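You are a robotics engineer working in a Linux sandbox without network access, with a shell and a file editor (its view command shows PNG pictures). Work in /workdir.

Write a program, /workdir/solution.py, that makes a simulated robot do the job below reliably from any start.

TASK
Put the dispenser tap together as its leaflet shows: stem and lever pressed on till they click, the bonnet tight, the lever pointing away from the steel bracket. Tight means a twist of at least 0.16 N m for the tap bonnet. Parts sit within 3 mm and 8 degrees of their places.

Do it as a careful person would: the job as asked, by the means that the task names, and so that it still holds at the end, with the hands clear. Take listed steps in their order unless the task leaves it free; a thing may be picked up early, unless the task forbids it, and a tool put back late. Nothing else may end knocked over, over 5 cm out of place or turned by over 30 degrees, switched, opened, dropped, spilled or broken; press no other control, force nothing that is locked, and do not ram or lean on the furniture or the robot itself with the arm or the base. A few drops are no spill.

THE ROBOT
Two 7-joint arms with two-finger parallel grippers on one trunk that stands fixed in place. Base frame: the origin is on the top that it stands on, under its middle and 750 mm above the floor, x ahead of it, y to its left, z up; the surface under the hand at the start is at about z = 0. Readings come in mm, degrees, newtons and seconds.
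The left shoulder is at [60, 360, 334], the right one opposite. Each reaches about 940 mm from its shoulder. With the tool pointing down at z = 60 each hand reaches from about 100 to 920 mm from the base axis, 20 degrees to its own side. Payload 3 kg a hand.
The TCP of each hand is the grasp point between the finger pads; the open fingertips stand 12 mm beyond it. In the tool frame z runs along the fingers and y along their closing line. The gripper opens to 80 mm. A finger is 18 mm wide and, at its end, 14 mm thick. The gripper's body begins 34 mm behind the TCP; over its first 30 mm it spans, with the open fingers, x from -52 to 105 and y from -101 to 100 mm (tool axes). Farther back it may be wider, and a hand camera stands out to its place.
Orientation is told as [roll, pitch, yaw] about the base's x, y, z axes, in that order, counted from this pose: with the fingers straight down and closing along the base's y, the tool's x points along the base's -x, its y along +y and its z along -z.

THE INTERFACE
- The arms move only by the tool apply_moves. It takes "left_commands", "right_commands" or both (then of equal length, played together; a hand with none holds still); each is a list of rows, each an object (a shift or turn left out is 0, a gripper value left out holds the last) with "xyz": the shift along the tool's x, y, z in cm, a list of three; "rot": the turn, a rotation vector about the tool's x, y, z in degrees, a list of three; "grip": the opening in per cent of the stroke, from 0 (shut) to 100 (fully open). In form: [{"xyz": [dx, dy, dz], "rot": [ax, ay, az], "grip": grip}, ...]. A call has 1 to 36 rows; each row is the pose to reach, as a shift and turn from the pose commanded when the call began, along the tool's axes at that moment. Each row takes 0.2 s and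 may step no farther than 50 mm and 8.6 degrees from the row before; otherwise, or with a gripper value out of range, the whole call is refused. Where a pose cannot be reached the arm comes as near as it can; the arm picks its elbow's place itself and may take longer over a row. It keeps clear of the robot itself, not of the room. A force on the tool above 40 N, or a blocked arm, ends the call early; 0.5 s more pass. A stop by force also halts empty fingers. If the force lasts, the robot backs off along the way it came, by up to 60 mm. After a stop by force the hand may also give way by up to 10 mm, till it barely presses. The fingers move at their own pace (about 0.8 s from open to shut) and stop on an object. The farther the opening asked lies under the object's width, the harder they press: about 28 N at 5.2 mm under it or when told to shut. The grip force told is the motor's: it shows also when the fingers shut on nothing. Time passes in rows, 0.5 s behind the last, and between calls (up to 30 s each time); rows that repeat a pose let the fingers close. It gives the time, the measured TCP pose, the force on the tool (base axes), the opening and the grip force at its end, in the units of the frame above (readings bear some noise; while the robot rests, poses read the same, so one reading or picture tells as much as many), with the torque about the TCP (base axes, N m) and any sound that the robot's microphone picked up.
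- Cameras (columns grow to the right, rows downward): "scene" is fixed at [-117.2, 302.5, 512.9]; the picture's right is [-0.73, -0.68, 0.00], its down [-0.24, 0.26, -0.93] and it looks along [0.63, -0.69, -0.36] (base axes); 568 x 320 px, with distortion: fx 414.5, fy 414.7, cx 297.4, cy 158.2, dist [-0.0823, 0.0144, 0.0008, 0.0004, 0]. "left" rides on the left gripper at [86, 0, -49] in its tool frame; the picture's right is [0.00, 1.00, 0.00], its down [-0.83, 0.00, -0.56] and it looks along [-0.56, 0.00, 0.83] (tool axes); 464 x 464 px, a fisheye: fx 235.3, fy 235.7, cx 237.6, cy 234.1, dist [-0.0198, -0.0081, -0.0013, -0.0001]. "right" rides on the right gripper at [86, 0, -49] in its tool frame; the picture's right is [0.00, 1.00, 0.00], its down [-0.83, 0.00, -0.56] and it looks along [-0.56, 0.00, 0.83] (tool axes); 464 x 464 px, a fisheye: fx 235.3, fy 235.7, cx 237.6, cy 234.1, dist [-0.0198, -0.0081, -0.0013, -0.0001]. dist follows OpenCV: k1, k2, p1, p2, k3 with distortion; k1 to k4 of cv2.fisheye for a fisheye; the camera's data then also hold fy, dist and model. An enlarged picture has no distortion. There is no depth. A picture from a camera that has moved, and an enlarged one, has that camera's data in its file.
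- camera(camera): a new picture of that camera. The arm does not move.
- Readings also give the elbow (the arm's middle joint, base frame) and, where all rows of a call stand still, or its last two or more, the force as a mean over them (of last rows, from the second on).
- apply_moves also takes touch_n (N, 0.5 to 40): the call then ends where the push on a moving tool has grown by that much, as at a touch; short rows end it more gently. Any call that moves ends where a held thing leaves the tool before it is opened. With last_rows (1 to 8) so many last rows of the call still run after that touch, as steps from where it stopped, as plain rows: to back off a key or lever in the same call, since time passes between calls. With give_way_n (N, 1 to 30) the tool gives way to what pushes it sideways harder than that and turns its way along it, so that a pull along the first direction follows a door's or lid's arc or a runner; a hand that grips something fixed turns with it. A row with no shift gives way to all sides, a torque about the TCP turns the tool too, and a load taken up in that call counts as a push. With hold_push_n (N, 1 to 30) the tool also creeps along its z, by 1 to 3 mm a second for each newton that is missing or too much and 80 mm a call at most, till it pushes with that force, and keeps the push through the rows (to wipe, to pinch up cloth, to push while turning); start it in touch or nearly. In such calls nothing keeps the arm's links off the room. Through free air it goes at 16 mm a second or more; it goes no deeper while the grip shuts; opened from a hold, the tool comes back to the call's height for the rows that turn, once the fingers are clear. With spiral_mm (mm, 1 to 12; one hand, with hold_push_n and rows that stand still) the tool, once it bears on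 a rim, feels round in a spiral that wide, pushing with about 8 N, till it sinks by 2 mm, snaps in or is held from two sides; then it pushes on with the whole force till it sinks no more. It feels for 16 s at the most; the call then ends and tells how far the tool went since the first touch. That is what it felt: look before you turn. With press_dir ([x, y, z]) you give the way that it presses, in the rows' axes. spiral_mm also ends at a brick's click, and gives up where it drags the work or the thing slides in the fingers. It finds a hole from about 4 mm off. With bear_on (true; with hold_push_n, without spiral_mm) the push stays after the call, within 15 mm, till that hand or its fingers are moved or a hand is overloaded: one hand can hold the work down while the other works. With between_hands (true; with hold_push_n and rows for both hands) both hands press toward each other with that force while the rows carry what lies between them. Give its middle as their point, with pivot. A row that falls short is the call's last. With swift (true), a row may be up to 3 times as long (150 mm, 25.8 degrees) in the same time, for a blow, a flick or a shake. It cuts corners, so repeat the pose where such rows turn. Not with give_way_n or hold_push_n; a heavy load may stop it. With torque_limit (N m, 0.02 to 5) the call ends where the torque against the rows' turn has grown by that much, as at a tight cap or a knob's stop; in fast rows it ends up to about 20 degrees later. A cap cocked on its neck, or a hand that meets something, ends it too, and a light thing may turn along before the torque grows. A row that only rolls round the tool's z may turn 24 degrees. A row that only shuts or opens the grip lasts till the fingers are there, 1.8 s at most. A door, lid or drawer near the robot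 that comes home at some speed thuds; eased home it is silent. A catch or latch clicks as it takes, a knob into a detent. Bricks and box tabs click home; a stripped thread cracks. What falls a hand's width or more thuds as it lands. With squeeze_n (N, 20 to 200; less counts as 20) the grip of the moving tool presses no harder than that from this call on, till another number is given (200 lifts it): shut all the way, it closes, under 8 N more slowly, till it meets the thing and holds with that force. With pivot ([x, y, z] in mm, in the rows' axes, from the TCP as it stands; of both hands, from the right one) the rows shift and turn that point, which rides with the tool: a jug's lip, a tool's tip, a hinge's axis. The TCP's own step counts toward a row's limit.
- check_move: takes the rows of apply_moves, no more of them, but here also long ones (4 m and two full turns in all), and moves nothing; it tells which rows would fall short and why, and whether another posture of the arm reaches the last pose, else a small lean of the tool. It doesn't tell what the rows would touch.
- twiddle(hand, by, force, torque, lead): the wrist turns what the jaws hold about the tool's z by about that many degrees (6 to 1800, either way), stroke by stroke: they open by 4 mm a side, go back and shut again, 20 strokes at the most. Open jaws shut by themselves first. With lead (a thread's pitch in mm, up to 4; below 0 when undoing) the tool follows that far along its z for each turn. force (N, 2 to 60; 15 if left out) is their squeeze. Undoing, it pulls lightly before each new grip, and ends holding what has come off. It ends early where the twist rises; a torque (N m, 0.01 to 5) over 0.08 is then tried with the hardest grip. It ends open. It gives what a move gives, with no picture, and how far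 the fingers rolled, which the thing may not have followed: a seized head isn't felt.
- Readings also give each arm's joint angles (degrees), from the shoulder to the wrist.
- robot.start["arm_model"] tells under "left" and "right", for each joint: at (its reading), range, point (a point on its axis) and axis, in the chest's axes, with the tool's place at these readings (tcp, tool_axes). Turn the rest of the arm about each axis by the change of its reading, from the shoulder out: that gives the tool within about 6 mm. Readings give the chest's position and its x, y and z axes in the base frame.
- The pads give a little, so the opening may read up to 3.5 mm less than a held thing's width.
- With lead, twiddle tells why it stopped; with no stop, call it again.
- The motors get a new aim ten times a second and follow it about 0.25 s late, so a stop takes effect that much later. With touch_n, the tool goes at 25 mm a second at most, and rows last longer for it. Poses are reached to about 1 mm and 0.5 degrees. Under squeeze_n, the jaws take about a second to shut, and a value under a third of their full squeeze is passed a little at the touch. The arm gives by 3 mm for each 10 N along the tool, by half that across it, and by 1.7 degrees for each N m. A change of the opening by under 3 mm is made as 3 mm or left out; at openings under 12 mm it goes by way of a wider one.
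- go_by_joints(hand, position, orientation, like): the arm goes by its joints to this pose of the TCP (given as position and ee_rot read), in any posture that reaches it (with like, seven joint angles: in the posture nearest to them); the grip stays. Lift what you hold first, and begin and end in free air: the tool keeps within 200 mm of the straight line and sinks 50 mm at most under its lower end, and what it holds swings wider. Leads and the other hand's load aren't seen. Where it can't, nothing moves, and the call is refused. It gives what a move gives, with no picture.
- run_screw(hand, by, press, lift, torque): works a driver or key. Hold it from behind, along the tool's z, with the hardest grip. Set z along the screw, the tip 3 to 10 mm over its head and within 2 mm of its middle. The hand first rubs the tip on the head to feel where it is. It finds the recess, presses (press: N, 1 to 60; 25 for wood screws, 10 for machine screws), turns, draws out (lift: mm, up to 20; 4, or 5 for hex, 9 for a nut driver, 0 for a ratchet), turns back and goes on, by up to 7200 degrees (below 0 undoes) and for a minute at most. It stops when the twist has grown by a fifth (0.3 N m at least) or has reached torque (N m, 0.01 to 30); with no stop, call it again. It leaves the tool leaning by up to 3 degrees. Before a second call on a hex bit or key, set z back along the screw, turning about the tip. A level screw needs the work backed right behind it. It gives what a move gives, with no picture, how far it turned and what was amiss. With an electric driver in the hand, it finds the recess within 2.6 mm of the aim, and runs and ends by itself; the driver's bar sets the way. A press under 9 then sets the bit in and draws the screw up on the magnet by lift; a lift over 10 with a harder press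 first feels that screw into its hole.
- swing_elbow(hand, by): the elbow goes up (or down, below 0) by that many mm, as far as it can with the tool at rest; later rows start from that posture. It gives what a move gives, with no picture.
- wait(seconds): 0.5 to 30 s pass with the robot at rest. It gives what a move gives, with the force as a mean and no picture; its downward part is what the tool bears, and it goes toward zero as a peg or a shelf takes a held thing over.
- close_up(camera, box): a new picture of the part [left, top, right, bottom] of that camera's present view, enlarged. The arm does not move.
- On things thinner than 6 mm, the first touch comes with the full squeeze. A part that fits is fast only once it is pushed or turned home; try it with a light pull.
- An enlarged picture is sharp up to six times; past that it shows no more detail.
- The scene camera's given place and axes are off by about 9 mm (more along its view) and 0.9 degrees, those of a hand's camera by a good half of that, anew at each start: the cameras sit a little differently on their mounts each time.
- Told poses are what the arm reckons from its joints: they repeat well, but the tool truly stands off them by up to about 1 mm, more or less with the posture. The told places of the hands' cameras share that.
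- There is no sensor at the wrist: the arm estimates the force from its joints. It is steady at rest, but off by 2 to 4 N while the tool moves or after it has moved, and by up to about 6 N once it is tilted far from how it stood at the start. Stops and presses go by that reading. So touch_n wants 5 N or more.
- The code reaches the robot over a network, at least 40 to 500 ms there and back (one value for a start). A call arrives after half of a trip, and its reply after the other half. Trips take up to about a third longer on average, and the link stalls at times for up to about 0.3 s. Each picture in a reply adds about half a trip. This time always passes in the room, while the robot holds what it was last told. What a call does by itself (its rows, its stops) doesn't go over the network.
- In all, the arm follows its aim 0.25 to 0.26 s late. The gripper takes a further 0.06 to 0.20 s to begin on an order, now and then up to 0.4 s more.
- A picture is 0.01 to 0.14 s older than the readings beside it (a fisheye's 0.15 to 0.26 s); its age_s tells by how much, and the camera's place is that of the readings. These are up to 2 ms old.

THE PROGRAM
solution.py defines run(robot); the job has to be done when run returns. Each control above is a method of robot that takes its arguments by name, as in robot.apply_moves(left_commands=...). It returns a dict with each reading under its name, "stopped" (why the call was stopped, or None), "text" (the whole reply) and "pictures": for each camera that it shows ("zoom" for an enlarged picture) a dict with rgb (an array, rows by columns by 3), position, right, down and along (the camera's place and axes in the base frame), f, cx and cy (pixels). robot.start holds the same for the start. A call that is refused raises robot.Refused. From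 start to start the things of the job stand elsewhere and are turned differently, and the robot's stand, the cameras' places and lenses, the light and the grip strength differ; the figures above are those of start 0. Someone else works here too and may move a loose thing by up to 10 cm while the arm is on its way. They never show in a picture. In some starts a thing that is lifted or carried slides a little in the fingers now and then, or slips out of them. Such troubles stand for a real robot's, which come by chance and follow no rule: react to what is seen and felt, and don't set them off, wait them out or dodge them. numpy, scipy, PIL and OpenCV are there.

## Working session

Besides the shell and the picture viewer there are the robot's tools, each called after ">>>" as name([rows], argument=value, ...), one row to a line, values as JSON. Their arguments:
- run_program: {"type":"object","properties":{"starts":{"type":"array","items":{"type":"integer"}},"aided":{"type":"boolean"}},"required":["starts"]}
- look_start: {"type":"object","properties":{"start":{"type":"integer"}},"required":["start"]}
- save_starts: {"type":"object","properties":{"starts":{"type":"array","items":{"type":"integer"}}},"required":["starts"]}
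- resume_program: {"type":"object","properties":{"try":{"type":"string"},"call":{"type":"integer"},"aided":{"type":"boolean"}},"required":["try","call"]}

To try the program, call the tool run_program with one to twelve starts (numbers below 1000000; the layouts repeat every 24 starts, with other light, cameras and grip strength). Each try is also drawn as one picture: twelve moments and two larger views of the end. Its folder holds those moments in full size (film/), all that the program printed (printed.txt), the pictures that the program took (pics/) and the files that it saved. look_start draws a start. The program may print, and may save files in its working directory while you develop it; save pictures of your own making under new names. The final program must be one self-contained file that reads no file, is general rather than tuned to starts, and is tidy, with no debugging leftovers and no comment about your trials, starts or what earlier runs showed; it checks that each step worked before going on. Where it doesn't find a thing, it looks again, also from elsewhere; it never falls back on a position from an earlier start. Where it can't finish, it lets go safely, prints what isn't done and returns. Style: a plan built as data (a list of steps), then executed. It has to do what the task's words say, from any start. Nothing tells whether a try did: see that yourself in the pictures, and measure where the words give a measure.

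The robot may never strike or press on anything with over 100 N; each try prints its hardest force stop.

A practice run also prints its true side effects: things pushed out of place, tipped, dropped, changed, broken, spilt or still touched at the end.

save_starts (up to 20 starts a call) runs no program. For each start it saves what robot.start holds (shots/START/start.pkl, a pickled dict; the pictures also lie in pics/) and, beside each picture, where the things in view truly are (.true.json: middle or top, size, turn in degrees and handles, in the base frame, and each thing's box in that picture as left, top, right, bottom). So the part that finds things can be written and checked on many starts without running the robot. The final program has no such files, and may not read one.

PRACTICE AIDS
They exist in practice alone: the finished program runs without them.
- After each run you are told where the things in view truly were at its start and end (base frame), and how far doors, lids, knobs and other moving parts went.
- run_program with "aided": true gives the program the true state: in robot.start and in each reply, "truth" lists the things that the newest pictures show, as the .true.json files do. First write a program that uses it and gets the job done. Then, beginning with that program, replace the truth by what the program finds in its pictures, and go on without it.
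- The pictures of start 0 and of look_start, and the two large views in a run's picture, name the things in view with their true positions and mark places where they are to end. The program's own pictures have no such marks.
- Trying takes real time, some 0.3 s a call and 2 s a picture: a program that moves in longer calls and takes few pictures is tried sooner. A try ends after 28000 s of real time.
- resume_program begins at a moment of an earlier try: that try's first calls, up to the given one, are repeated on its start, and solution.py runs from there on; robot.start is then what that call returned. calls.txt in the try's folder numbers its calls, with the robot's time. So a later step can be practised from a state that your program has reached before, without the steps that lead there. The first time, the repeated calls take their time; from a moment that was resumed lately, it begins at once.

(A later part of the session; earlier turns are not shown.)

```bash
cd /workdir && cat src/j_plan.py
```

```text
# ---------------------------------------------------------------- planning grips and ways

HOVER, TRAVEL_GAP, TAP_LEVEL = 45.0, 18.0, 45.0
# Costs: of setting a part down to grip it anew, of a plan that is good enough to look no further, and of a rough grip.
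REGRIP, FAIR, ROUGH = 8.0, 14.0, 34.0
NOTHING = (np.inf, None)


def first(pair):
    return pair[0]


def cheapest(options, price, slack=0.0):
    """The best, give or take the slack, of rising (least cost, option) pairs; price gives the further cost and outcome."""
    best = NOTHING
    for least, option in options:
        if least + slack >= best[0]:
            break
        further, result = price(option)
        if least + further < best[0]:
            best = (least + further, result)
    return best


def joint_cost(path, near=None):
    """For each posture, a cost for being near a joint's limit, and far from the other posture."""
    ease = np.minimum(np.minimum(joint_room(path), 171 - path[:, 3]), 20)
    change = 0 if near is None else np.maximum(abs(path - near).max(1) - 60, 0) / 60
    return np.where(ease > 3.5, 25 / np.maximum(ease, 1) - 1.25, np.inf) + change


def room_cost(solids, path):
    room = np.minimum(links_gap(solids, path), 25)
    return np.where(room > 0, 30 / (np.maximum(room, 0) + 5) - 1, np.inf)


def posture_for(solids, tools, near):
    """The cost of the handiest posture from which the arm can follow the tool poses, and that posture."""
    found = postures(tools[-1], 5)
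    found = found[joint_cost(found) < np.inf]
    if not len(found):
        return NOTHING
    costs = joint_cost(found, near) + room_cost(solids, found)

    def price(index):
        path = np.vstack([found[index], *follow(found[index], tools[-2::-1])])
        strain = joint_cost(path) + room_cost(solids, path)
        return strain.max() - strain[0] + max(abs(np.diff(path, axis=0)).max(initial=0) - 8, 0), path[-1]

    return cheapest([(costs[i], i) for i in np.argsort(costs)[:18:3]], price, 0.7)


class Reach:
    """A way for the hand to come down to a pose: against which direction, from which height and posture, how far open.

    lean is a turn that the hand starts with and gives up as it comes down.
    """

    def __init__(self, goal, up, hover, joints, opening, lean=np.zeros(3)):
        self.goal, self.up, self.hover, self.joints, self.opening = goal, up, hover, joints, opening
        self.way = np.r_[up, lean / hover]

    def above(self, height):
        return nudged(self.goal, self.way * height)

    def height_of(self, tool):
        return (tool - self.goal)[:3, 3] @ self.up


def descent(tool, up, heights):
    return [shifted(tool, up * height) for height in heights]


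def way_in(solids, tool, ups, hover, width, passing, give):
    """The cost, goal, direction and opening for bringing the hand to the pose, short by up to give where it must be.

    width is the opening on the part, passing the least that gets past it.
    """
    for play in (10, 5):
        opening = min(passing + play, 80)
        closing = np.linspace(width, opening, int((opening - width) / 24) + 2)
        lifts = np.linspace(0, give, 13)
        lifts = lifts[HAND_CORNERS.gaps(solids, descent(tool, ups[0], lifts), opening, 1) >= SLIT]
        goals = (shifted(tool, ups[0] * lift) for lift in lifts)
        goal = next((g for g in goals if FINE_HAND.gaps(solids, [g], closing, 1).min() >= SLIT), None)
        if goal is None or opening < passing + 4:
            continue
        rooms = [FINE_HAND.gaps(solids, descent(goal, up, hover * np.array([0.1, 0.22, 0.4, 0.65, 1])), opening, 4) for up in ups]
        room, up = max(((r.min() + r[-1] / 4 - 1, up) for r, up in zip(rooms, ups) if r.min() >= SLIT), key=first, default=(-9, None))
        if room > (2 if play > 5 else -9):
            return (10 - play) / 3 + 1.5 * (4 - room) + 2 * (goal - tool)[2, 3] / give, (goal, up, opening)
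    return NOTHING


def spins(part, frame):
    """The poses that are the same to a part."""
    if not part.round:
        return frame[None]
    sides = [frame, frame @ pose(Z * 12, DOWN)] if part is SPRING else [frame]
    upright = abs(frame[2, 2]) > 0.995
    return np.array([spun(side, yaw_of(side[0 if upright else 2, :3]) + by)
                     for side in sides for by in np.arange(0, 360, 7.5 if upright else 15)])


def settled(part, frame):
    """The pose into which a part drops when it is let go just over the table."""
    same, up = max(itertools.product(spins(part, frame), part.rests), key=lambda pair: pair[0][2, :3] @ pair[1])
    return part.lying(swing(same[:3, :3] @ up, Z) @ same[:3, :3], carry(frame, part.middle) * (1, 1, 0))


def holds(frames, grip):
    """Those of a lying part's poses in which the grip comes from above, and a cost for the hand's slant in each."""
    rises = np.clip(frames[:, 2, :3] @ grip.tool[:3, :3], -1, 1)
    lean, skew = np.degrees(np.arccos(-rises[:, 2])), np.degrees(np.arcsin(abs(rises[:, 1])))
    fit_ = (lean < 62) & (skew < 42)
    return frames[fit_], (lean / 20 + skew / 8)[fit_]


def free_places(solids, tap, near):
    """A few places on the bare table with room round them for the fingers and the hand, each with a cost."""
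    places = box(np.arange(220, 521, 15), tap[1, 3] + np.arange(-270, 166, 15), [0])
    low, high = (gap(solids, places[:, None] + height * Z, enough=room) for height, room in ((10, 70), (55, 125)))
    costs = (-low / 8 - high / 10 + np.maximum(340 - np.linalg.norm((places - SHOULDER)[:, :2], axis=1), 0) / 20
             + np.linalg.norm(places - near, axis=1) / 200)
    found = []
    for index in np.argsort(costs):
        if low[index] > 36 and len(found) < 6 and all(np.linalg.norm(places[index] - p) > 55 for _, p in found):
            found.append((costs[index], places[index]))
    return [(cost - found[0][0], place) for cost, place in found]


def roomy(solids, options):
    """Of (cost, tool pose, opening, option) rows, the costs and options that leave the hand room, the cheapest first."""
    options = sorted(options, key=first)
    for start in range(0, len(options), 200):
        some = options[start:start + 200]
        for hand in (HAND_CORNERS, COARSE_HAND):
            if some:
                _, tools, openings, _ = zip(*some)
                some = list(itertools.compress(some, hand.gaps(solids, tools, openings, 1) >= SLIT))
        yield from ((cost, option) for cost, _, _, option in some)


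def pinched(local, aside=0.0, deeper=0.0, half=8.5):
    """For each row of points in the tool's frame, the least and the greatest y of those between the pads."""
    between_pads = (abs(local[..., 0] - aside) < half) & (local[..., 2] < 11.5 + deeper)
    return np.where(between_pads, local[..., 1], 40).min(1), np.where(between_pads, local[..., 1], -40).max(1)


def rough_grips(solids, part, frame):
    """Ways to take a cramped part anyhow, found by drawing hand poses ever closer round the best so far.

    A draw is the hand's yaw, skew and pitch and the place of its pads; one finger may sweep the part along.
    """
    points, middle = carry(frame, part.skin), carry(frame, part.middle)
    sweep_cost = 0.2 if points[:, 2].min() < 1.5 and middle[2] < 13 else 0.8

    def rate(draws):
        yaws = about(2, np.radians(draws[:, 0]))
        tools = np.tile(np.eye(4), (len(draws), 1, 1))
        tools[:, :3, :3] = yaws @ about(0, np.radians(draws[:, 1])) @ about(1, np.radians(draws[:, 2])) @ DOWN
        tools[:, :3, 3] = middle + (yaws @ draws[:, 3:, None])[..., 0] - 7 * tools[:, :3, 2]
        local = (points - tools[:, None, :3, 3]) @ tools[:, :3, :3]
        low, high = pinched(local)
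        left, right, shallow, deep = (np.diff(pinched(local, *by), axis=0)[0] for by in ((-2.5,), (2.5,), (0, -2), (0, 2)))
        opening = 2 * abs(np.array(pinched(local, 0, 30, 12))).max(0) + 5.5
        room = np.minimum(*(COARSE_HAND.gaps(solids, tools, o, 3) for o in (np.minimum(opening, 80), np.maximum(high - low, 0))))
        sweep = (low + high) / 2
        jam = gap(solids, points[::4] + 2 * Z - (sweep[:, None] * tools[:, :3, 1] * (1, 1, 0))[:, None], enough=0)
        cost = (abs(left - right) + deep - shallow + np.maximum(5 - high + low, 0) + abs(sweep) * sweep_cost - jam
                + abs(draws[:, 1:4]) @ (0.4, 0.05, 0.3) + 2 * (3 - room) + 15 * np.maximum(SLIT + 0.3 - room, 0)
                + 15 * np.maximum(opening - 81, 0))
        return cost, tools, high - low, sweep

    chance, found = np.random.default_rng(0), []
    for yaw, pitch in itertools.product(range(0, 360, 30), (-25, 25)):
        best = np.array([yaw, 0, pitch, 0, 0, 0]) + chance.normal(size=(80, 6)) * (12, 4, 16, 5, 10, 3)
        for _ in range(12):
            draws = np.vstack([best[:10], chance.multivariate_normal(best.mean(0), 2 * np.cov(best.T) + 0.05 * np.eye(6), 70)])
            cost, tools, widths, sweeps = rate(draws)
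            best, index = draws[np.argsort(cost)[:14]], cost.argmin()
        tool = tools[index]
        point = carry(inverse(frame) @ tool, (0, sweeps[index], 7))
        found.append((cost[index], (Grip(point, inverse(frame) @ tool, max(widths[index], 5), give=1.5, rough=True), tool)))
    return sorted((option for option in found if option[0] < 45), key=first)


class Planner:
    """Plans how to get one part into the tap. Each plan is a cost and an outcome; spoilt tool poses cost more."""

    def __init__(self, world, part, near, spoilt):
        self.world, self.part, self.near, self.spoilt = world, part, near, spoilt
        self.solids = world.solids(but=part)
        self.fitting, self.setting_down = map(functools.cache, (self.fitting, self.setting_down))
        self.places = free_places(self.solids[1:], world.tap, tool_at(near)[:3, 3])
        self.rests = [(cost + 3 * rank, frame, self.going_on(frame, rank)) for cost, place in self.places
                      for rank, up in enumerate(part.rests) for frame in part.resting(up, range(0, 360, 30), place)]

    def reach(self, tool, ups, hover, width, passing, give):
        cost, way = way_in(self.solids, tool, ups, hover, width, passing, give)
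        if way is None:
            return NOTHING
        goal, up, opening = way
        hover = max(hover - (goal - tool)[2, 3], 20)
        strain, joints = posture_for(self.solids, descent(goal, up, np.linspace(hover, 0, 4)), self.near)
        alike = [np.linalg.norm(difference(goal, other) / (12, 12, 12, 25, 25, 25)) < 1 for other in self.spoilt]
        return cost + strain + 8 * sum(alike), Reach(goal, up, hover, joints, opening)

    def on_table(self, frame, grip, tool, give):
        """The reach for a lying part: from straight above or along the fingers."""
        ups = [unit(Z - tool[:3, 1] * tool[2, 1]), -tool[:3, 2]]
        ups = [Z] if frame[2, 3] > TAP_LEVEL else ups if angle(*ups) > 8 else ups[:1]
        local = carry_each(np.array([inverse(t) @ frame for up in ups for t in descent(tool, up, range(0, 25, 4))]), self.part.skin)
        passing = 2 * abs(local[(abs(local[..., 0]) < 11) & (local[..., 2] < 13.5), 1]).max(initial=0)
        return self.reach(tool, ups, HOVER, grip.width, max(passing, grip.width), give)

    def at_tap(self, tools, hover, width, give):
        """The reach for the handiest of some tool poses over the tap."""
        costs = [joint_cost(postures(tool, 8), self.near).min(initial=np.inf) for tool in tools]
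        return cheapest([(costs[i], i) for i in np.argsort(costs)],
                        lambda i: shifted_cost(self.reach(tools[i], [Z], hover, width, width, give), -costs[i]), 3)

    def fitting(self, grip):
        """The reach that puts the part, held in that grip, into the tap."""
        part = self.part
        tools = [tool for tool in spins(part, self.world.in_tap(part.landing))[::2] @ grip.tool
                 if angle(tool[:3, 2], -Z) < 100 and abs(tool[2, 1]) < 0.7]
        if grip.rough or not tools:
            return NOTHING
        low_camera = max(45 - carry(tools[0], MOUNT[:3, 3])[2] + tools[0][2, 3], 0) / 10
        return shifted_cost(self.at_tap(tools, part.brink + 20 - part.landing, grip.width, max(part.fall, 0.1)), low_camera)

    def from_above(self, height, width, aside=0):
        """The reach that has the lowest edge of the fingertips at that height, aside of the tap's axis."""
        down = pose(self.world.in_tap(height)[:3, 3], DOWN)
        tools = [spun(down, yaw) @ pose(axes=turn(pitch * Y)) @ pose((6.5 * np.sign(pitch), aside, -12))
                 for yaw in range(0, 360, 30) for pitch in (0, -14, 14)]
        return self.at_tap(tools, 20, width, 0.1)

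    def turning(self, height, width, stroke):
        """The reach that has the fingers round the tap's axis, the wrist wound back so that it can roll by the stroke."""
        def leaned(joints, yaw):
            reach = Reach(tool_at(joints), Z, HOVER, None, width, 10 * heading(yaw))
            path = follow(joints, [reach.above(height) for height in np.linspace(0, HOVER, 4)[1:]])
            reach.joints = path[-1]
            return (joint_cost(path) + room_cost(self.solids, path)).max(), reach

        def price(joints):
            tools = [spun(tool_at(joints), by) for by in np.linspace(0, stroke, 11)]
            if FINE_HAND.gaps(self.solids, tools, width, 1).min() < SLIT:
                return NOTHING
            return min((leaned(joints, yaw) for yaw in range(0, 360, 60)), key=first)

        starts = postures(pose(self.world.in_tap(height + 12)[:3, 3], DOWN), 3)
        starts[:, 6] = JOINT_RANGE[6].mean() - stroke / 3
        costs = joint_cost(starts, self.near) + room_cost(self.solids, starts)
        return cheapest([(costs[i], starts[i]) for i in np.argsort(costs)[:30:2]], price)

    def going_on(self, frame, rank=0):
        """A function that gives the cost of going on from a pose of rest."""
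        return functools.cache(lambda: min(self.pick(frame, self.fitting, FAIR)[0], 30 + 10 * rank))

    def laying(self, grip, rests, give):
        """The reach for the best of some (cost, pose, cost of going on) in which to lay the part down."""
        def price(option):
            frame, onward = option
            cost, reach = self.on_table(frame, grip, frame @ grip.tool, give)
            return NOTHING if cost == np.inf else (cost + onward(), reach)

        options = [(REGRIP + cost, shifted(frame @ grip.tool, give * Z), grip.width + 5, (frame, onward))
                   for cost, frame, onward in rests]
        return cheapest(itertools.islice(roomy(self.solids, options), 80), price, FAIR)

    def setting_down(self, grip):
        """Lays the part down as it comes to rest by itself."""
        return self.laying(grip, [(cost + slant, same, onward) for cost, frame, onward in self.rests if not grip.rough
                                  for same, slant in zip(*holds(spins(self.part, frame)[::2], grip))], 3)

    def putting_back(self, grip, up):
        """Lays the part down with that direction of the tool upward, however it then topples."""
        axes = swing(grip.tool[:3, :3] @ up, Z)
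        frames = [(cost, self.part.lying(turn(yaw * Z) @ axes, place)) for cost, place in self.places for yaw in range(0, 360, 20)]
        return self.laying(grip, [(cost, frame, self.going_on(settled(self.part, frame))) for cost, frame in frames], 10)

    def pick(self, frame, onward, limit=np.inf):
        """The part's pose, the grip and the reach for picking it up; onward plans the grip's use."""
        frames, options, known = spins(self.part, frame), [], {}
        for grip in self.part.grips:
            for (same, slant), twist in itertools.product(zip(*holds(frames, grip)), grip.twists):
                cost = grip.cost + slant + abs(twist) / 6
                if cost < limit:
                    tool = pivoted(same @ grip.tool, carry(same, grip.point), about(2, np.radians(twist)))
                    options.append((cost, shifted(tool, grip.give * Z), grip.width + 5, (same, grip, tool)))

        def price(option):
            same, grip, tool = option
            cost, reach = NOTHING if known.get(grip) == np.inf else self.on_table(same, grip, tool, grip.give)
            if cost < np.inf:
                known[grip] = onward(grip)[0]
            return cost + known.get(grip, 0), (same, grip, reach)

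        return cheapest(roomy(self.solids, options), price, 4 if onward == self.fitting else FAIR + REGRIP)

    def grab(self, frame):
        """The same for a rough grip."""
        def price(option):
            grip, tool = option
            cost, reach = self.on_table(frame, grip, tool, grip.give)
            return ROUGH + cost, (frame, grip, reach)

        return cheapest(rough_grips(self.solids, self.part, frame), price, ROUGH + 4)

    def best_pick(self, frame):
        best = self.pick(frame, self.fitting)
        if best[0] > FAIR + REGRIP:
            best = min(best, self.pick(frame, self.setting_down), key=first)
        return best if best[0] < ROUGH + 4 else min(best, self.grab(frame), key=first)


def shifted_cost(plan, by):
    return plan[0] + by, plan[1]


def route(solids, start, goal, opening, load, chance):
    """Postures that lead from one to the other while the arm, and the points of its load, keep clear."""
    def gaps(path):
        tools = tool_at(path)
        least = np.minimum(links_gap(solids, path) + 10, COARSE_HAND.gaps(solids, tools, opening, TRAVEL_GAP))
        return np.minimum(least, gap(solids, carry_each(tools, load), enough=TRAVEL_GAP)) if len(load) else least

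    def farthest(a, b):
        """The last posture on the way from a to b up to which all is clear."""
        path = np.linspace(a, b, int(abs(b - a).max() / 2.5) + 2)
        needed = np.minimum((slack + 0.25 * abs(path[:, None] - ends).max(2)).min(1), TRAVEL_GAP)
        for k in range(1, len(path), 8):
            blocked = np.flatnonzero(gaps(path[k:k + 8]) < needed[k:k + 8])
            if len(blocked):
                return path[k + blocked[0] - 1]
        return b

    def grow(tree, target):
        way = min(tree, key=lambda way: np.linalg.norm((way[-1] - target) * (1, 1, 1, 1, 0.6, 0.6, 0.4)))
        reached = farthest(way[-1], target)
        if reached is not target:
            reached = way[-1] + 0.8 * (reached - way[-1])
        tree.append(way + [reached])
        return tree[-1]

    ends = np.array([start, goal])
    slack = np.minimum(gaps(ends) - 1.5, 8)
    trees = [[start]], [[goal]]
    ways = [start], grow(trees[1], start)
    for count in range(1500):
        if ways[0][-1] is ways[1][-1]:
            way, steps = ways[0] + ways[1][-2::-1], [start]
            while steps[-1] is not goal:
                after = next(i for i, posture in enumerate(way) if posture is steps[-1]) + 1
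                steps.append(next((p for p in way[:after:-1] if farthest(steps[-1], p) is p), way[after]))
            return steps[1:]
        side = count % 2
        via = ends[side] + chance.uniform() ** 2 * (ends[1 - side] - ends[side]) + chance.normal(0, min(10 + count / 6, 60), 7)
        way = grow(trees[side], np.clip(via, JOINT_RANGE[:, 0] + 6, JOINT_RANGE[:, 1] - 6))
        ways = (way, grow(trees[1 - side], way[-1]))[::1 - 2 * side]
    raise Failed("there is no clear way for the arm")
```

```bash
cd /workdir && cat src/k_hand.py
```

```text
# ---------------------------------------------------------------- looking, picking and placing

LEFT_PARKING = (500, 250, 400)
# Anything may lie on the table, so the hand travels above this.
CLUTTER = Solid([box((-400, 1400), (-1400, 900), (-200, 28))])
# Where to try for a hole that was missed: along the camera's line of sight, and across it.
HOPS = ((0, 0), (1.5, 0), (-1.5, 0), (3, 0), (-3, 0), (0.8, 1.4), (-0.8, -1.4), (0.8, -1.4), (-0.8, 1.4))
TOUCH, PRESS_HELD, PRESS_ON_TOP = 4.5, 24, 28
THREAD_PITCH, STROKE, TIGHT = 1.5, 120, 0.16


class Worker:
    """The right arm with its camera, its picture of the table and what it holds."""

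    def __init__(self, robot):
        self.robot, self.arm, self.world = robot, Arm(robot), World()
        self.eye = Eye(robot, self.arm)
        self.part, self.grip, self.taken_upright, self.reach = None, None, None, None
        self.spoilt, self.clicked, self.maybe_in_tap = [], set(), set()
        self.stations, self.tap_sightings, self.chance = itertools.cycle(STATIONS), 0, np.random.default_rng(0)

    # -- getting about

    def planner(self, part):
        return Planner(self.world, part, self.arm.joints, self.spoilt)

    def held(self):
        """The pose of the part in the hand."""
        return self.arm.tool @ inverse(self.grip.tool)

    def check_hold(self):
        part, grip = self.part, self.grip
        if part is None:
            return
        low, high = (3, 80) if grip.rough else (max(grip.width - 4.5 - (part.soft or 0), 3), grip.width + 2.5)
        if self.arm.squeeze < 1 or not low < self.arm.opening < high:
            self.part = None
            raise Failed(f"the {part.name} is not in the fingers")

    def rise(self):
        """Takes the hand back up the way that it came down."""
        reach, self.reach = self.reach, None
        for _ in range(0 if reach is None else 3):
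            left = reach.hover - reach.height_of(self.arm.tool)
            if left > 4:
                self.arm.move(nudged(self.arm.tool, reach.way * left), 6)

    def travel(self, joints, opening=None):
        """Takes the arm to a posture by a way that is clear."""
        self.rise()
        self.check_hold()
        if opening is not None:
            self.arm.open(opening)
        load = np.zeros((0, 3)) if self.part is None else carry(inverse(self.grip.tool), self.part.skin)
        for goal in route(self.world.solids() + [CLUTTER], self.arm.joints, joints, self.arm.opening, load, self.chance):
            start = self.arm.joints
            for posture in np.linspace(start, goal, int(abs(goal - start).max() / 45) + 2)[1:]:
                self.arm.take_posture(posture)
        self.check_hold()

    def come_over(self, reach):
        """Brings the hand to where the reach begins; a reach that it cannot get to stays spoilt."""
        if reach is None:
            raise Failed("the hand has no room to work there")
        self.spoilt.append(reach.goal)
        self.travel(reach.joints, reach.opening if self.part is None else None)
        self.arm.move(reach.above(reach.hover))
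        self.reach = reach
        self.spoilt.pop()

    def let_go(self):
        self.arm.open(max(self.reach.opening, self.arm.opening + 6))
        self.part = None
        self.rise()

    def park_left_hand(self):
        reply = self.robot.wait(seconds=0.5)
        way = tool_axes(*reply["left_ee_rot"])[2] * (LEFT_PARKING[2] - reply["left_position"][2]) / 10
        self.robot.apply_moves(left_commands=[{"xyz": (way * share).tolist()} for share in np.linspace(0.125, 1, 8)])
        reply = self.robot.go_by_joints(hand="left", position=list(LEFT_PARKING), orientation=[0, 0, 0])
        if np.linalg.norm(np.subtract(reply["left_position"], LEFT_PARKING)) > 30:
            raise Failed("the left hand did not get there")

    # -- looking

    def stand_at(self, station):
        found = postures(aimed(*station))
        found = found[(abs(found[:, 0]) < 90) & (abs(found[:, 2]) < 90)]
        joints = found[abs(link_frames(found)[:, 3, 1, 3] - SHOULDER[1] - 20).argmin()]
        self.travel(joints) if self.world.fixed else self.arm.take_posture(joints)

    def pictures_from(self, station):
        self.stand_at(station)
        return self.eye.wide(), [self.eye.patch(middle, TILE_HALF) for middle in TILES]

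    def pads_view(self):
        side = self.arm.opening / 2 + 10
        return self.eye.close(carry(self.arm.tool, box((-9, 9), (-side, side), (-6, 12))), 6)

    def first_survey(self):
        """Finds the tap and, with its help, the true seat of the camera; then all else."""
        pads, pictures = [], []
        for opening in (30, 80):
            self.arm.open(opening)
            pads.append(self.pads_view())
        for station in next(self.stations):
            pictures.append(self.pictures_from(station))
            pads.append(self.pads_view())
        views = pads + [view for wide, tiles in pictures for view in [wide, *tiles]]
        if self.eye.place_by_pads(pads) < 0.35:
            raise Failed("the fingers do not show as they should")
        for view in views:
            view.set_mount(self.eye.mount)
        stations = [Station(*p) for p in pictures]
        tap, tap_views = find_tap(stations, self.world.read_room(stations))
        self.eye.mount, self.world.tap = calibrate(self.eye.mount, tap, tap_views, pads)
        for view in views:
            view.set_mount(self.eye.mount)
        self.world.read([Station(*p) for p in pictures])

    def seek(self, part):
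        """Surveys the table anew, from one set of standpoints after another, till the part's place is known."""
        for stations in STATIONS:
            if part not in self.world.places:
                self.rise()
                self.arm.open(80)
                self.world.read([Station(*self.pictures_from(station)) for station in stations])
        if part not in self.world.places:
            self.maybe_in_tap.add(part)
            raise Failed(f"the {part.name} is not to be seen")

    def view_of(self, points, border, but):
        view = self.eye.close(points, border)
        view.blockers += self.world.blockers(but)
        return view

    def look_closely(self, part):
        """Corrects a lying part's pose by a close picture, unless it is hidden; forgets the pose if it is not there."""
        frame = self.world.places.pop(part)
        middle, points = carry(frame, part.middle), carry(frame, part.skin)
        view = self.view_of(points, 14, part)
        if view.shows(points).mean() > 0.4:
            guesses = [pivoted(frame, middle, turn(by * Z)) for by in (0, -8, 8, -16, 16)]
            guesses = [frame] + search(part.shape, [view], guesses, grid(8, 1), 1, 2)
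            found, support = or_leaning(part, [view], *max((fit_part(part, [view], g, 2, 0.3) for g in guesses), key=last))
            if support < 0.48:
                raise Failed(f"the {part.name} is not where it was")
            frame = part.unspun(found, frame)
        self.world.places[part] = frame

    def look_at_held(self, lifted=True):
        """Measures how the part sits in the fingers; gives how far that is from what was thought, and the picture."""
        part, tool, before = self.part, self.arm.tool, self.held()
        points = carry(before, part.skin)
        if np.linalg.norm(before[:2, 3] - self.world.tap[:2, 3]) < 15 and before[2, 3] < part.brink + 12:
            points = np.vstack([points, carry(self.world.tap, lathe((14, 55), (14, RIM)))])
        view = self.view_of(points, 10, part)
        frame, support = fit_held(part, view, before, self.grip, lifted)
        frame = frame if support > part.sure - 0.25 else before
        self.grip = self.grip.like(inverse(frame) @ tool)
        view.blockers = [view.blockers[0], (part.shape, frame)]
        return abs(difference(before, frame) / (1, 1, 1, 2, 2, 2)).max(), view

    def tap_in(self, view):
        """The tap's pose as this close picture has it; the mean of all such becomes the pose to go by."""
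        world = self.world
        view.blockers += [(part.shape, frame) for part, frame in world.parts()]
        frame, support = fit(TAP, [view], world.tap, springs(1, 1, 0.3, 0.02, 0.02, 0.1), [2.5, 2, 1.3, 1, 0.7, 0.5])
        if support < 0.3:
            return world.tap
        self.tap_sightings += 1
        world.tap = shifted(world.tap, (frame - world.tap)[:3, 3] / (self.tap_sightings + 0.5))
        return frame

    def look_in_tap(self, part):
        """The part's height in the tap, or None if it is not seen to sit straight there from either of two sides."""
        world, tap, views = self.world, self.world.tap, []
        world.places.pop(part, None)
        self.maybe_in_tap.add(part)
        planner = Planner(world, part, self.arm.joints, [])
        for _ in range(2):
            world.seated[part] = part.landing
            try:
                self.come_over(planner.from_above(max(part.brink, part.landing + part.top) + 4, 50)[1])
                planner.spoilt += [spun(self.reach.goal, by) for by in range(-60, 61, 15)]
                view = self.eye.close(carry(tap, lathe((16, 55), (16, 100), (16 if part.round else 42, 100))), 6)
                view.set_mount(inverse(view.tool) @ tap @ inverse(self.tap_in(view)) @ view.camera)
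            finally:
                del world.seated[part]
            view.blockers[1:] = [(BORE, tap)] + [(other.shape, frame) for other, frame in world.parts()]
            views.append(view)
            frame = fit_in_tap(part, views, tap)
            if frame is not None:
                off = difference(part.unspun(spun(tap, 180), frame), frame)
                if max(abs(off[:2])) < 2.5 and off[2] < part.landing + 2 and max(abs(off[3:])) < 6:
                    world.seated[part] = off[2]
                    return off[2]
        self.maybe_in_tap.discard(part)
        if frame is not None:
            world.places[part] = frame
        return None

    # -- handling the parts

    def pick_up(self, part):
        """Comes down on the part, following it by close pictures, grips it and lifts it."""
        arm, world = self.arm, self.world
        self.seek(part)
        plan = self.planner(part).best_pick(world.places[part])[1]
        if plan is None:
            del world.places[part]
            raise Failed(f"the hand has no room round the {part.name}")
        planned, grip, reach = plan
        world.places[part], goal = planned, reach.goal
        self.come_over(reach)
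        for lower in (False, True):
            if lower:
                arm.move(reach.above(22))
            self.look_closely(part)
            middle, change = carry(planned, part.middle), difference(planned, world.places[part])
            shift = carry(world.places[part], part.middle) - middle
            if np.linalg.norm(shift) > 4 or np.linalg.norm(change[3:]) > 9:
                return
            reach.goal = shifted(pivoted(goal, middle, turn(Z * change[5])), shift)
        frame = world.places.pop(part)
        self.spoilt.append(reach.goal)
        if not arm.approach(reach.goal) and reach.height_of(arm.tool) > 2.5:
            raise Failed(f"a finger met something beside the {part.name}")
        arm.open(0 if part.soft is None else grip.width - part.soft)
        point, closing = carry(frame, grip.point), arm.tool[:3, 1]
        frame = pivoted(frame, point, swing((frame @ grip.tool)[:3, 1], closing))
        frame = shifted(frame, closing * ((arm.tool[:3, 3] - point) @ closing))
        self.part, self.grip, self.taken_upright = part, grip.like(inverse(frame) @ arm.tool), arm.tool[2, :3]
        try:
            self.check_hold()
        except Failed:
            arm.open(reach.opening)
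            raise
        self.look_at_held(lifted=False)
        self.rise()
        self.check_hold()
        self.spoilt.pop()

    def lay_down(self, plan):
        """Sets the held part down as planned or, with no plan, in a roomy place as it was taken."""
        part = self.part
        plan = plan or self.planner(part).putting_back(self.grip, self.taken_upright)[1]
        self.come_over(plan)
        self.look_at_held()
        self.arm.move(plan.above(22))
        lowest = carry(plan.goal @ inverse(self.grip.tool), part.skin)[:, 2].min()
        self.arm.approach(shifted(plan.goal, Z * max(0.5 - lowest, -1)))
        self.check_hold()
        self.world.places[part] = settled(part, self.held())
        self.let_go()

    def bring(self, part):
        """Brings the part over the tap in a grip that lets it go in, laying it down to grip it anew where need be."""
        for _ in range(12):
            if self.part is None:
                self.pick_up(part)
                continue
            planner = self.planner(part)
            cost, reach = planner.fitting(self.grip)
            other_cost, other = NOTHING if cost < FAIR + REGRIP else planner.setting_down(self.grip)
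            if reach is None or other_cost < cost:
                self.lay_down(other)
                continue
            self.come_over(reach)
            if self.look_at_held()[0] < 2:
                return
        raise Failed(f"no good grip on the {part.name} came about")

    def feel_in(self, part):
        """Lowers the held part into the tap, trying round about if it comes down beside its hole."""
        arm, world = self.arm, self.world

        def tool_for(height, place):
            return part.unspun(pose(place + height * Z, world.in_tap(0)[:3, :3]), self.held()) @ self.grip.tool

        lift = (self.reach.goal @ inverse(self.grip.tool))[2, 3] - part.landing
        lift = min(lift + 1.5, part.fall) if lift > 0.5 else 0
        for along, across in HOPS:
            arm.move(tool_for(part.brink + 14, world.tap[:3, 3]), 6)
            arm.move(tool_for(part.brink + 9, world.tap[:3, 3]))
            self.check_hold()
            moved, view = self.look_at_held()
            if moved > 4:
                raise Failed(f"the {part.name} has slid in the fingers")
            sight = unit((self.held()[:3, 3] - view.eye) * (1, 1, 0))
            place = self.tap_in(view)[:3, 3] * (1, 1, 0) + along * sight + across * np.cross(Z, sight)
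            arm.approach(tool_for(part.brink + 1.5, place), (0.6, 1))
            arm.sink(self.held()[2, 3] - part.landing - lift, TOUCH, 1.5)
            self.check_hold()
            if self.held()[2, 3] < part.entered:
                return
            arm.move(shifted(arm.tool, Z * (part.brink + 5 - self.held()[2, 3])), 4)
        raise Failed(f"the {part.name} does not go in")

    def press(self, part, force, depth):
        """Pushes down till the part clicks, and a little more; gives the push that was reached."""
        clicks = self.arm.clicks
        push = self.arm.sink(depth, force, 0.8)
        if self.arm.clicks > clicks:
            self.clicked.add(part)
            self.arm.move(shifted(self.arm.aim, -0.5 * Z))
        self.arm.relax()
        return push

    def put_in(self, part):
        if self.part is None and part in self.maybe_in_tap and self.look_in_tap(part) is not None:
            return
        self.bring(part)
        self.maybe_in_tap.add(part)
        clicks = self.arm.clicks
        self.feel_in(part)
        if self.arm.clicks > clicks:
            self.clicked.add(part)
        elif part.clicks:
            self.press(part, PRESS_HELD, 6)
        else:
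            self.arm.relax()
        if part.clicks and part not in self.clicked:
            self.look_at_held()
            if self.held()[2, 3] > part.landing + 3 or angle(self.held()[:3, 2], Z) > 7:
                raise Failed(f"the {part.name} does not go down into its place")
        self.let_go()
        if self.look_in_tap(part) is None:
            raise Failed(f"the {part.name} does not sit in the tap")

    def press_home(self, part):
        """Presses on top of the part with a fingertip, if it has not clicked in the grip."""
        if part in self.clicked:
            return
        if part not in self.world.seated:
            self.put_in(part)
            return self.press_home(part)
        top = part.landing + part.top
        reach = self.planner(part).from_above(top, 0, 7.5)[1]
        self.come_over(reach)
        self.arm.open(0)
        self.arm.approach(reach.above(4))
        push = self.press(part, PRESS_ON_TOP, 9)
        height = self.look_in_tap(part)
        if height is None or part not in self.clicked and (push < PRESS_ON_TOP or height > part.seat + 1):
            raise Failed(f"the {part.name} did not click")

    def roll(self, degrees, lead, **options):
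        """Rolls the hand about its axis, following a thread of that pitch; gives how far it got."""
        start = self.arm.tool
        goal = spun(shifted(self.arm.aim, -Z * lead * degrees / 360), degrees)
        self.arm.move(goal, turn_step=12 if lead else 20, **options)
        return -difference(start, self.arm.tool)[5]

    def twist(self):
        """Turns on in small steps; gives the mean twist that the fingers bear."""
        twists = []
        for _ in range(8):
            self.roll(3, 0)
            twists.append(self.arm.torque[2])
        return np.mean(twists[2:])

    def screw_down(self, part):
        """Turns the part, stroke by stroke, till the fingers slip on it at a twist that counts as tight."""
        arm, world = self.arm, self.world
        if part not in world.seated:
            self.put_in(part)
        height = world.seated[part]
        self.come_over(self.planner(part).turning(height + 3, 46, STROKE)[1])
        start = self.reach.goal
        arm.move(self.reach.above(20))
        if not arm.approach(start):
            raise Failed(f"a finger met something beside the {part.name}")
        for _ in range(16):
            arm.open(0)
            if abs(arm.opening - 35.5) > 2.5:
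                arm.open(self.reach.opening)
                raise Failed(f"the {part.name} is not in the fingers")
            began, turned, twist = arm.tool[:3, 3], 0, 0
            while turned < STROKE - 30 and twist < TIGHT + 0.02:
                turned += max(self.roll(STROKE - 20 - turned, THREAD_PITCH, torque_limit=0.2), 5)
                if arm.stopped or height < part.seat + 0.5:
                    twist, turned = self.twist(), turned + 24
            height = max(height - turned * THREAD_PITCH / 360, part.seat)
            start = pose((*(began + arm.tool[:3, 3])[:2] / 2, height + 15), start[:3, :3])
            arm.open(self.reach.opening)
            if twist > TIGHT + 0.02:
                height = self.look_in_tap(part)
                if height is None or height > part.seat + 1.5:
                    raise Failed(f"the {part.name} is stiff but not down")
                return
            arm.move(start, turn_step=20)
        self.look_in_tap(part)
        raise Failed(f"the {part.name} does not get tight")

    def withdraw(self):
        """Lays down what is still held and takes the hand up and away."""
        if self.part is not None:
            self.lay_down(None)
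        self.stand_at(STATIONS[0][0])
```

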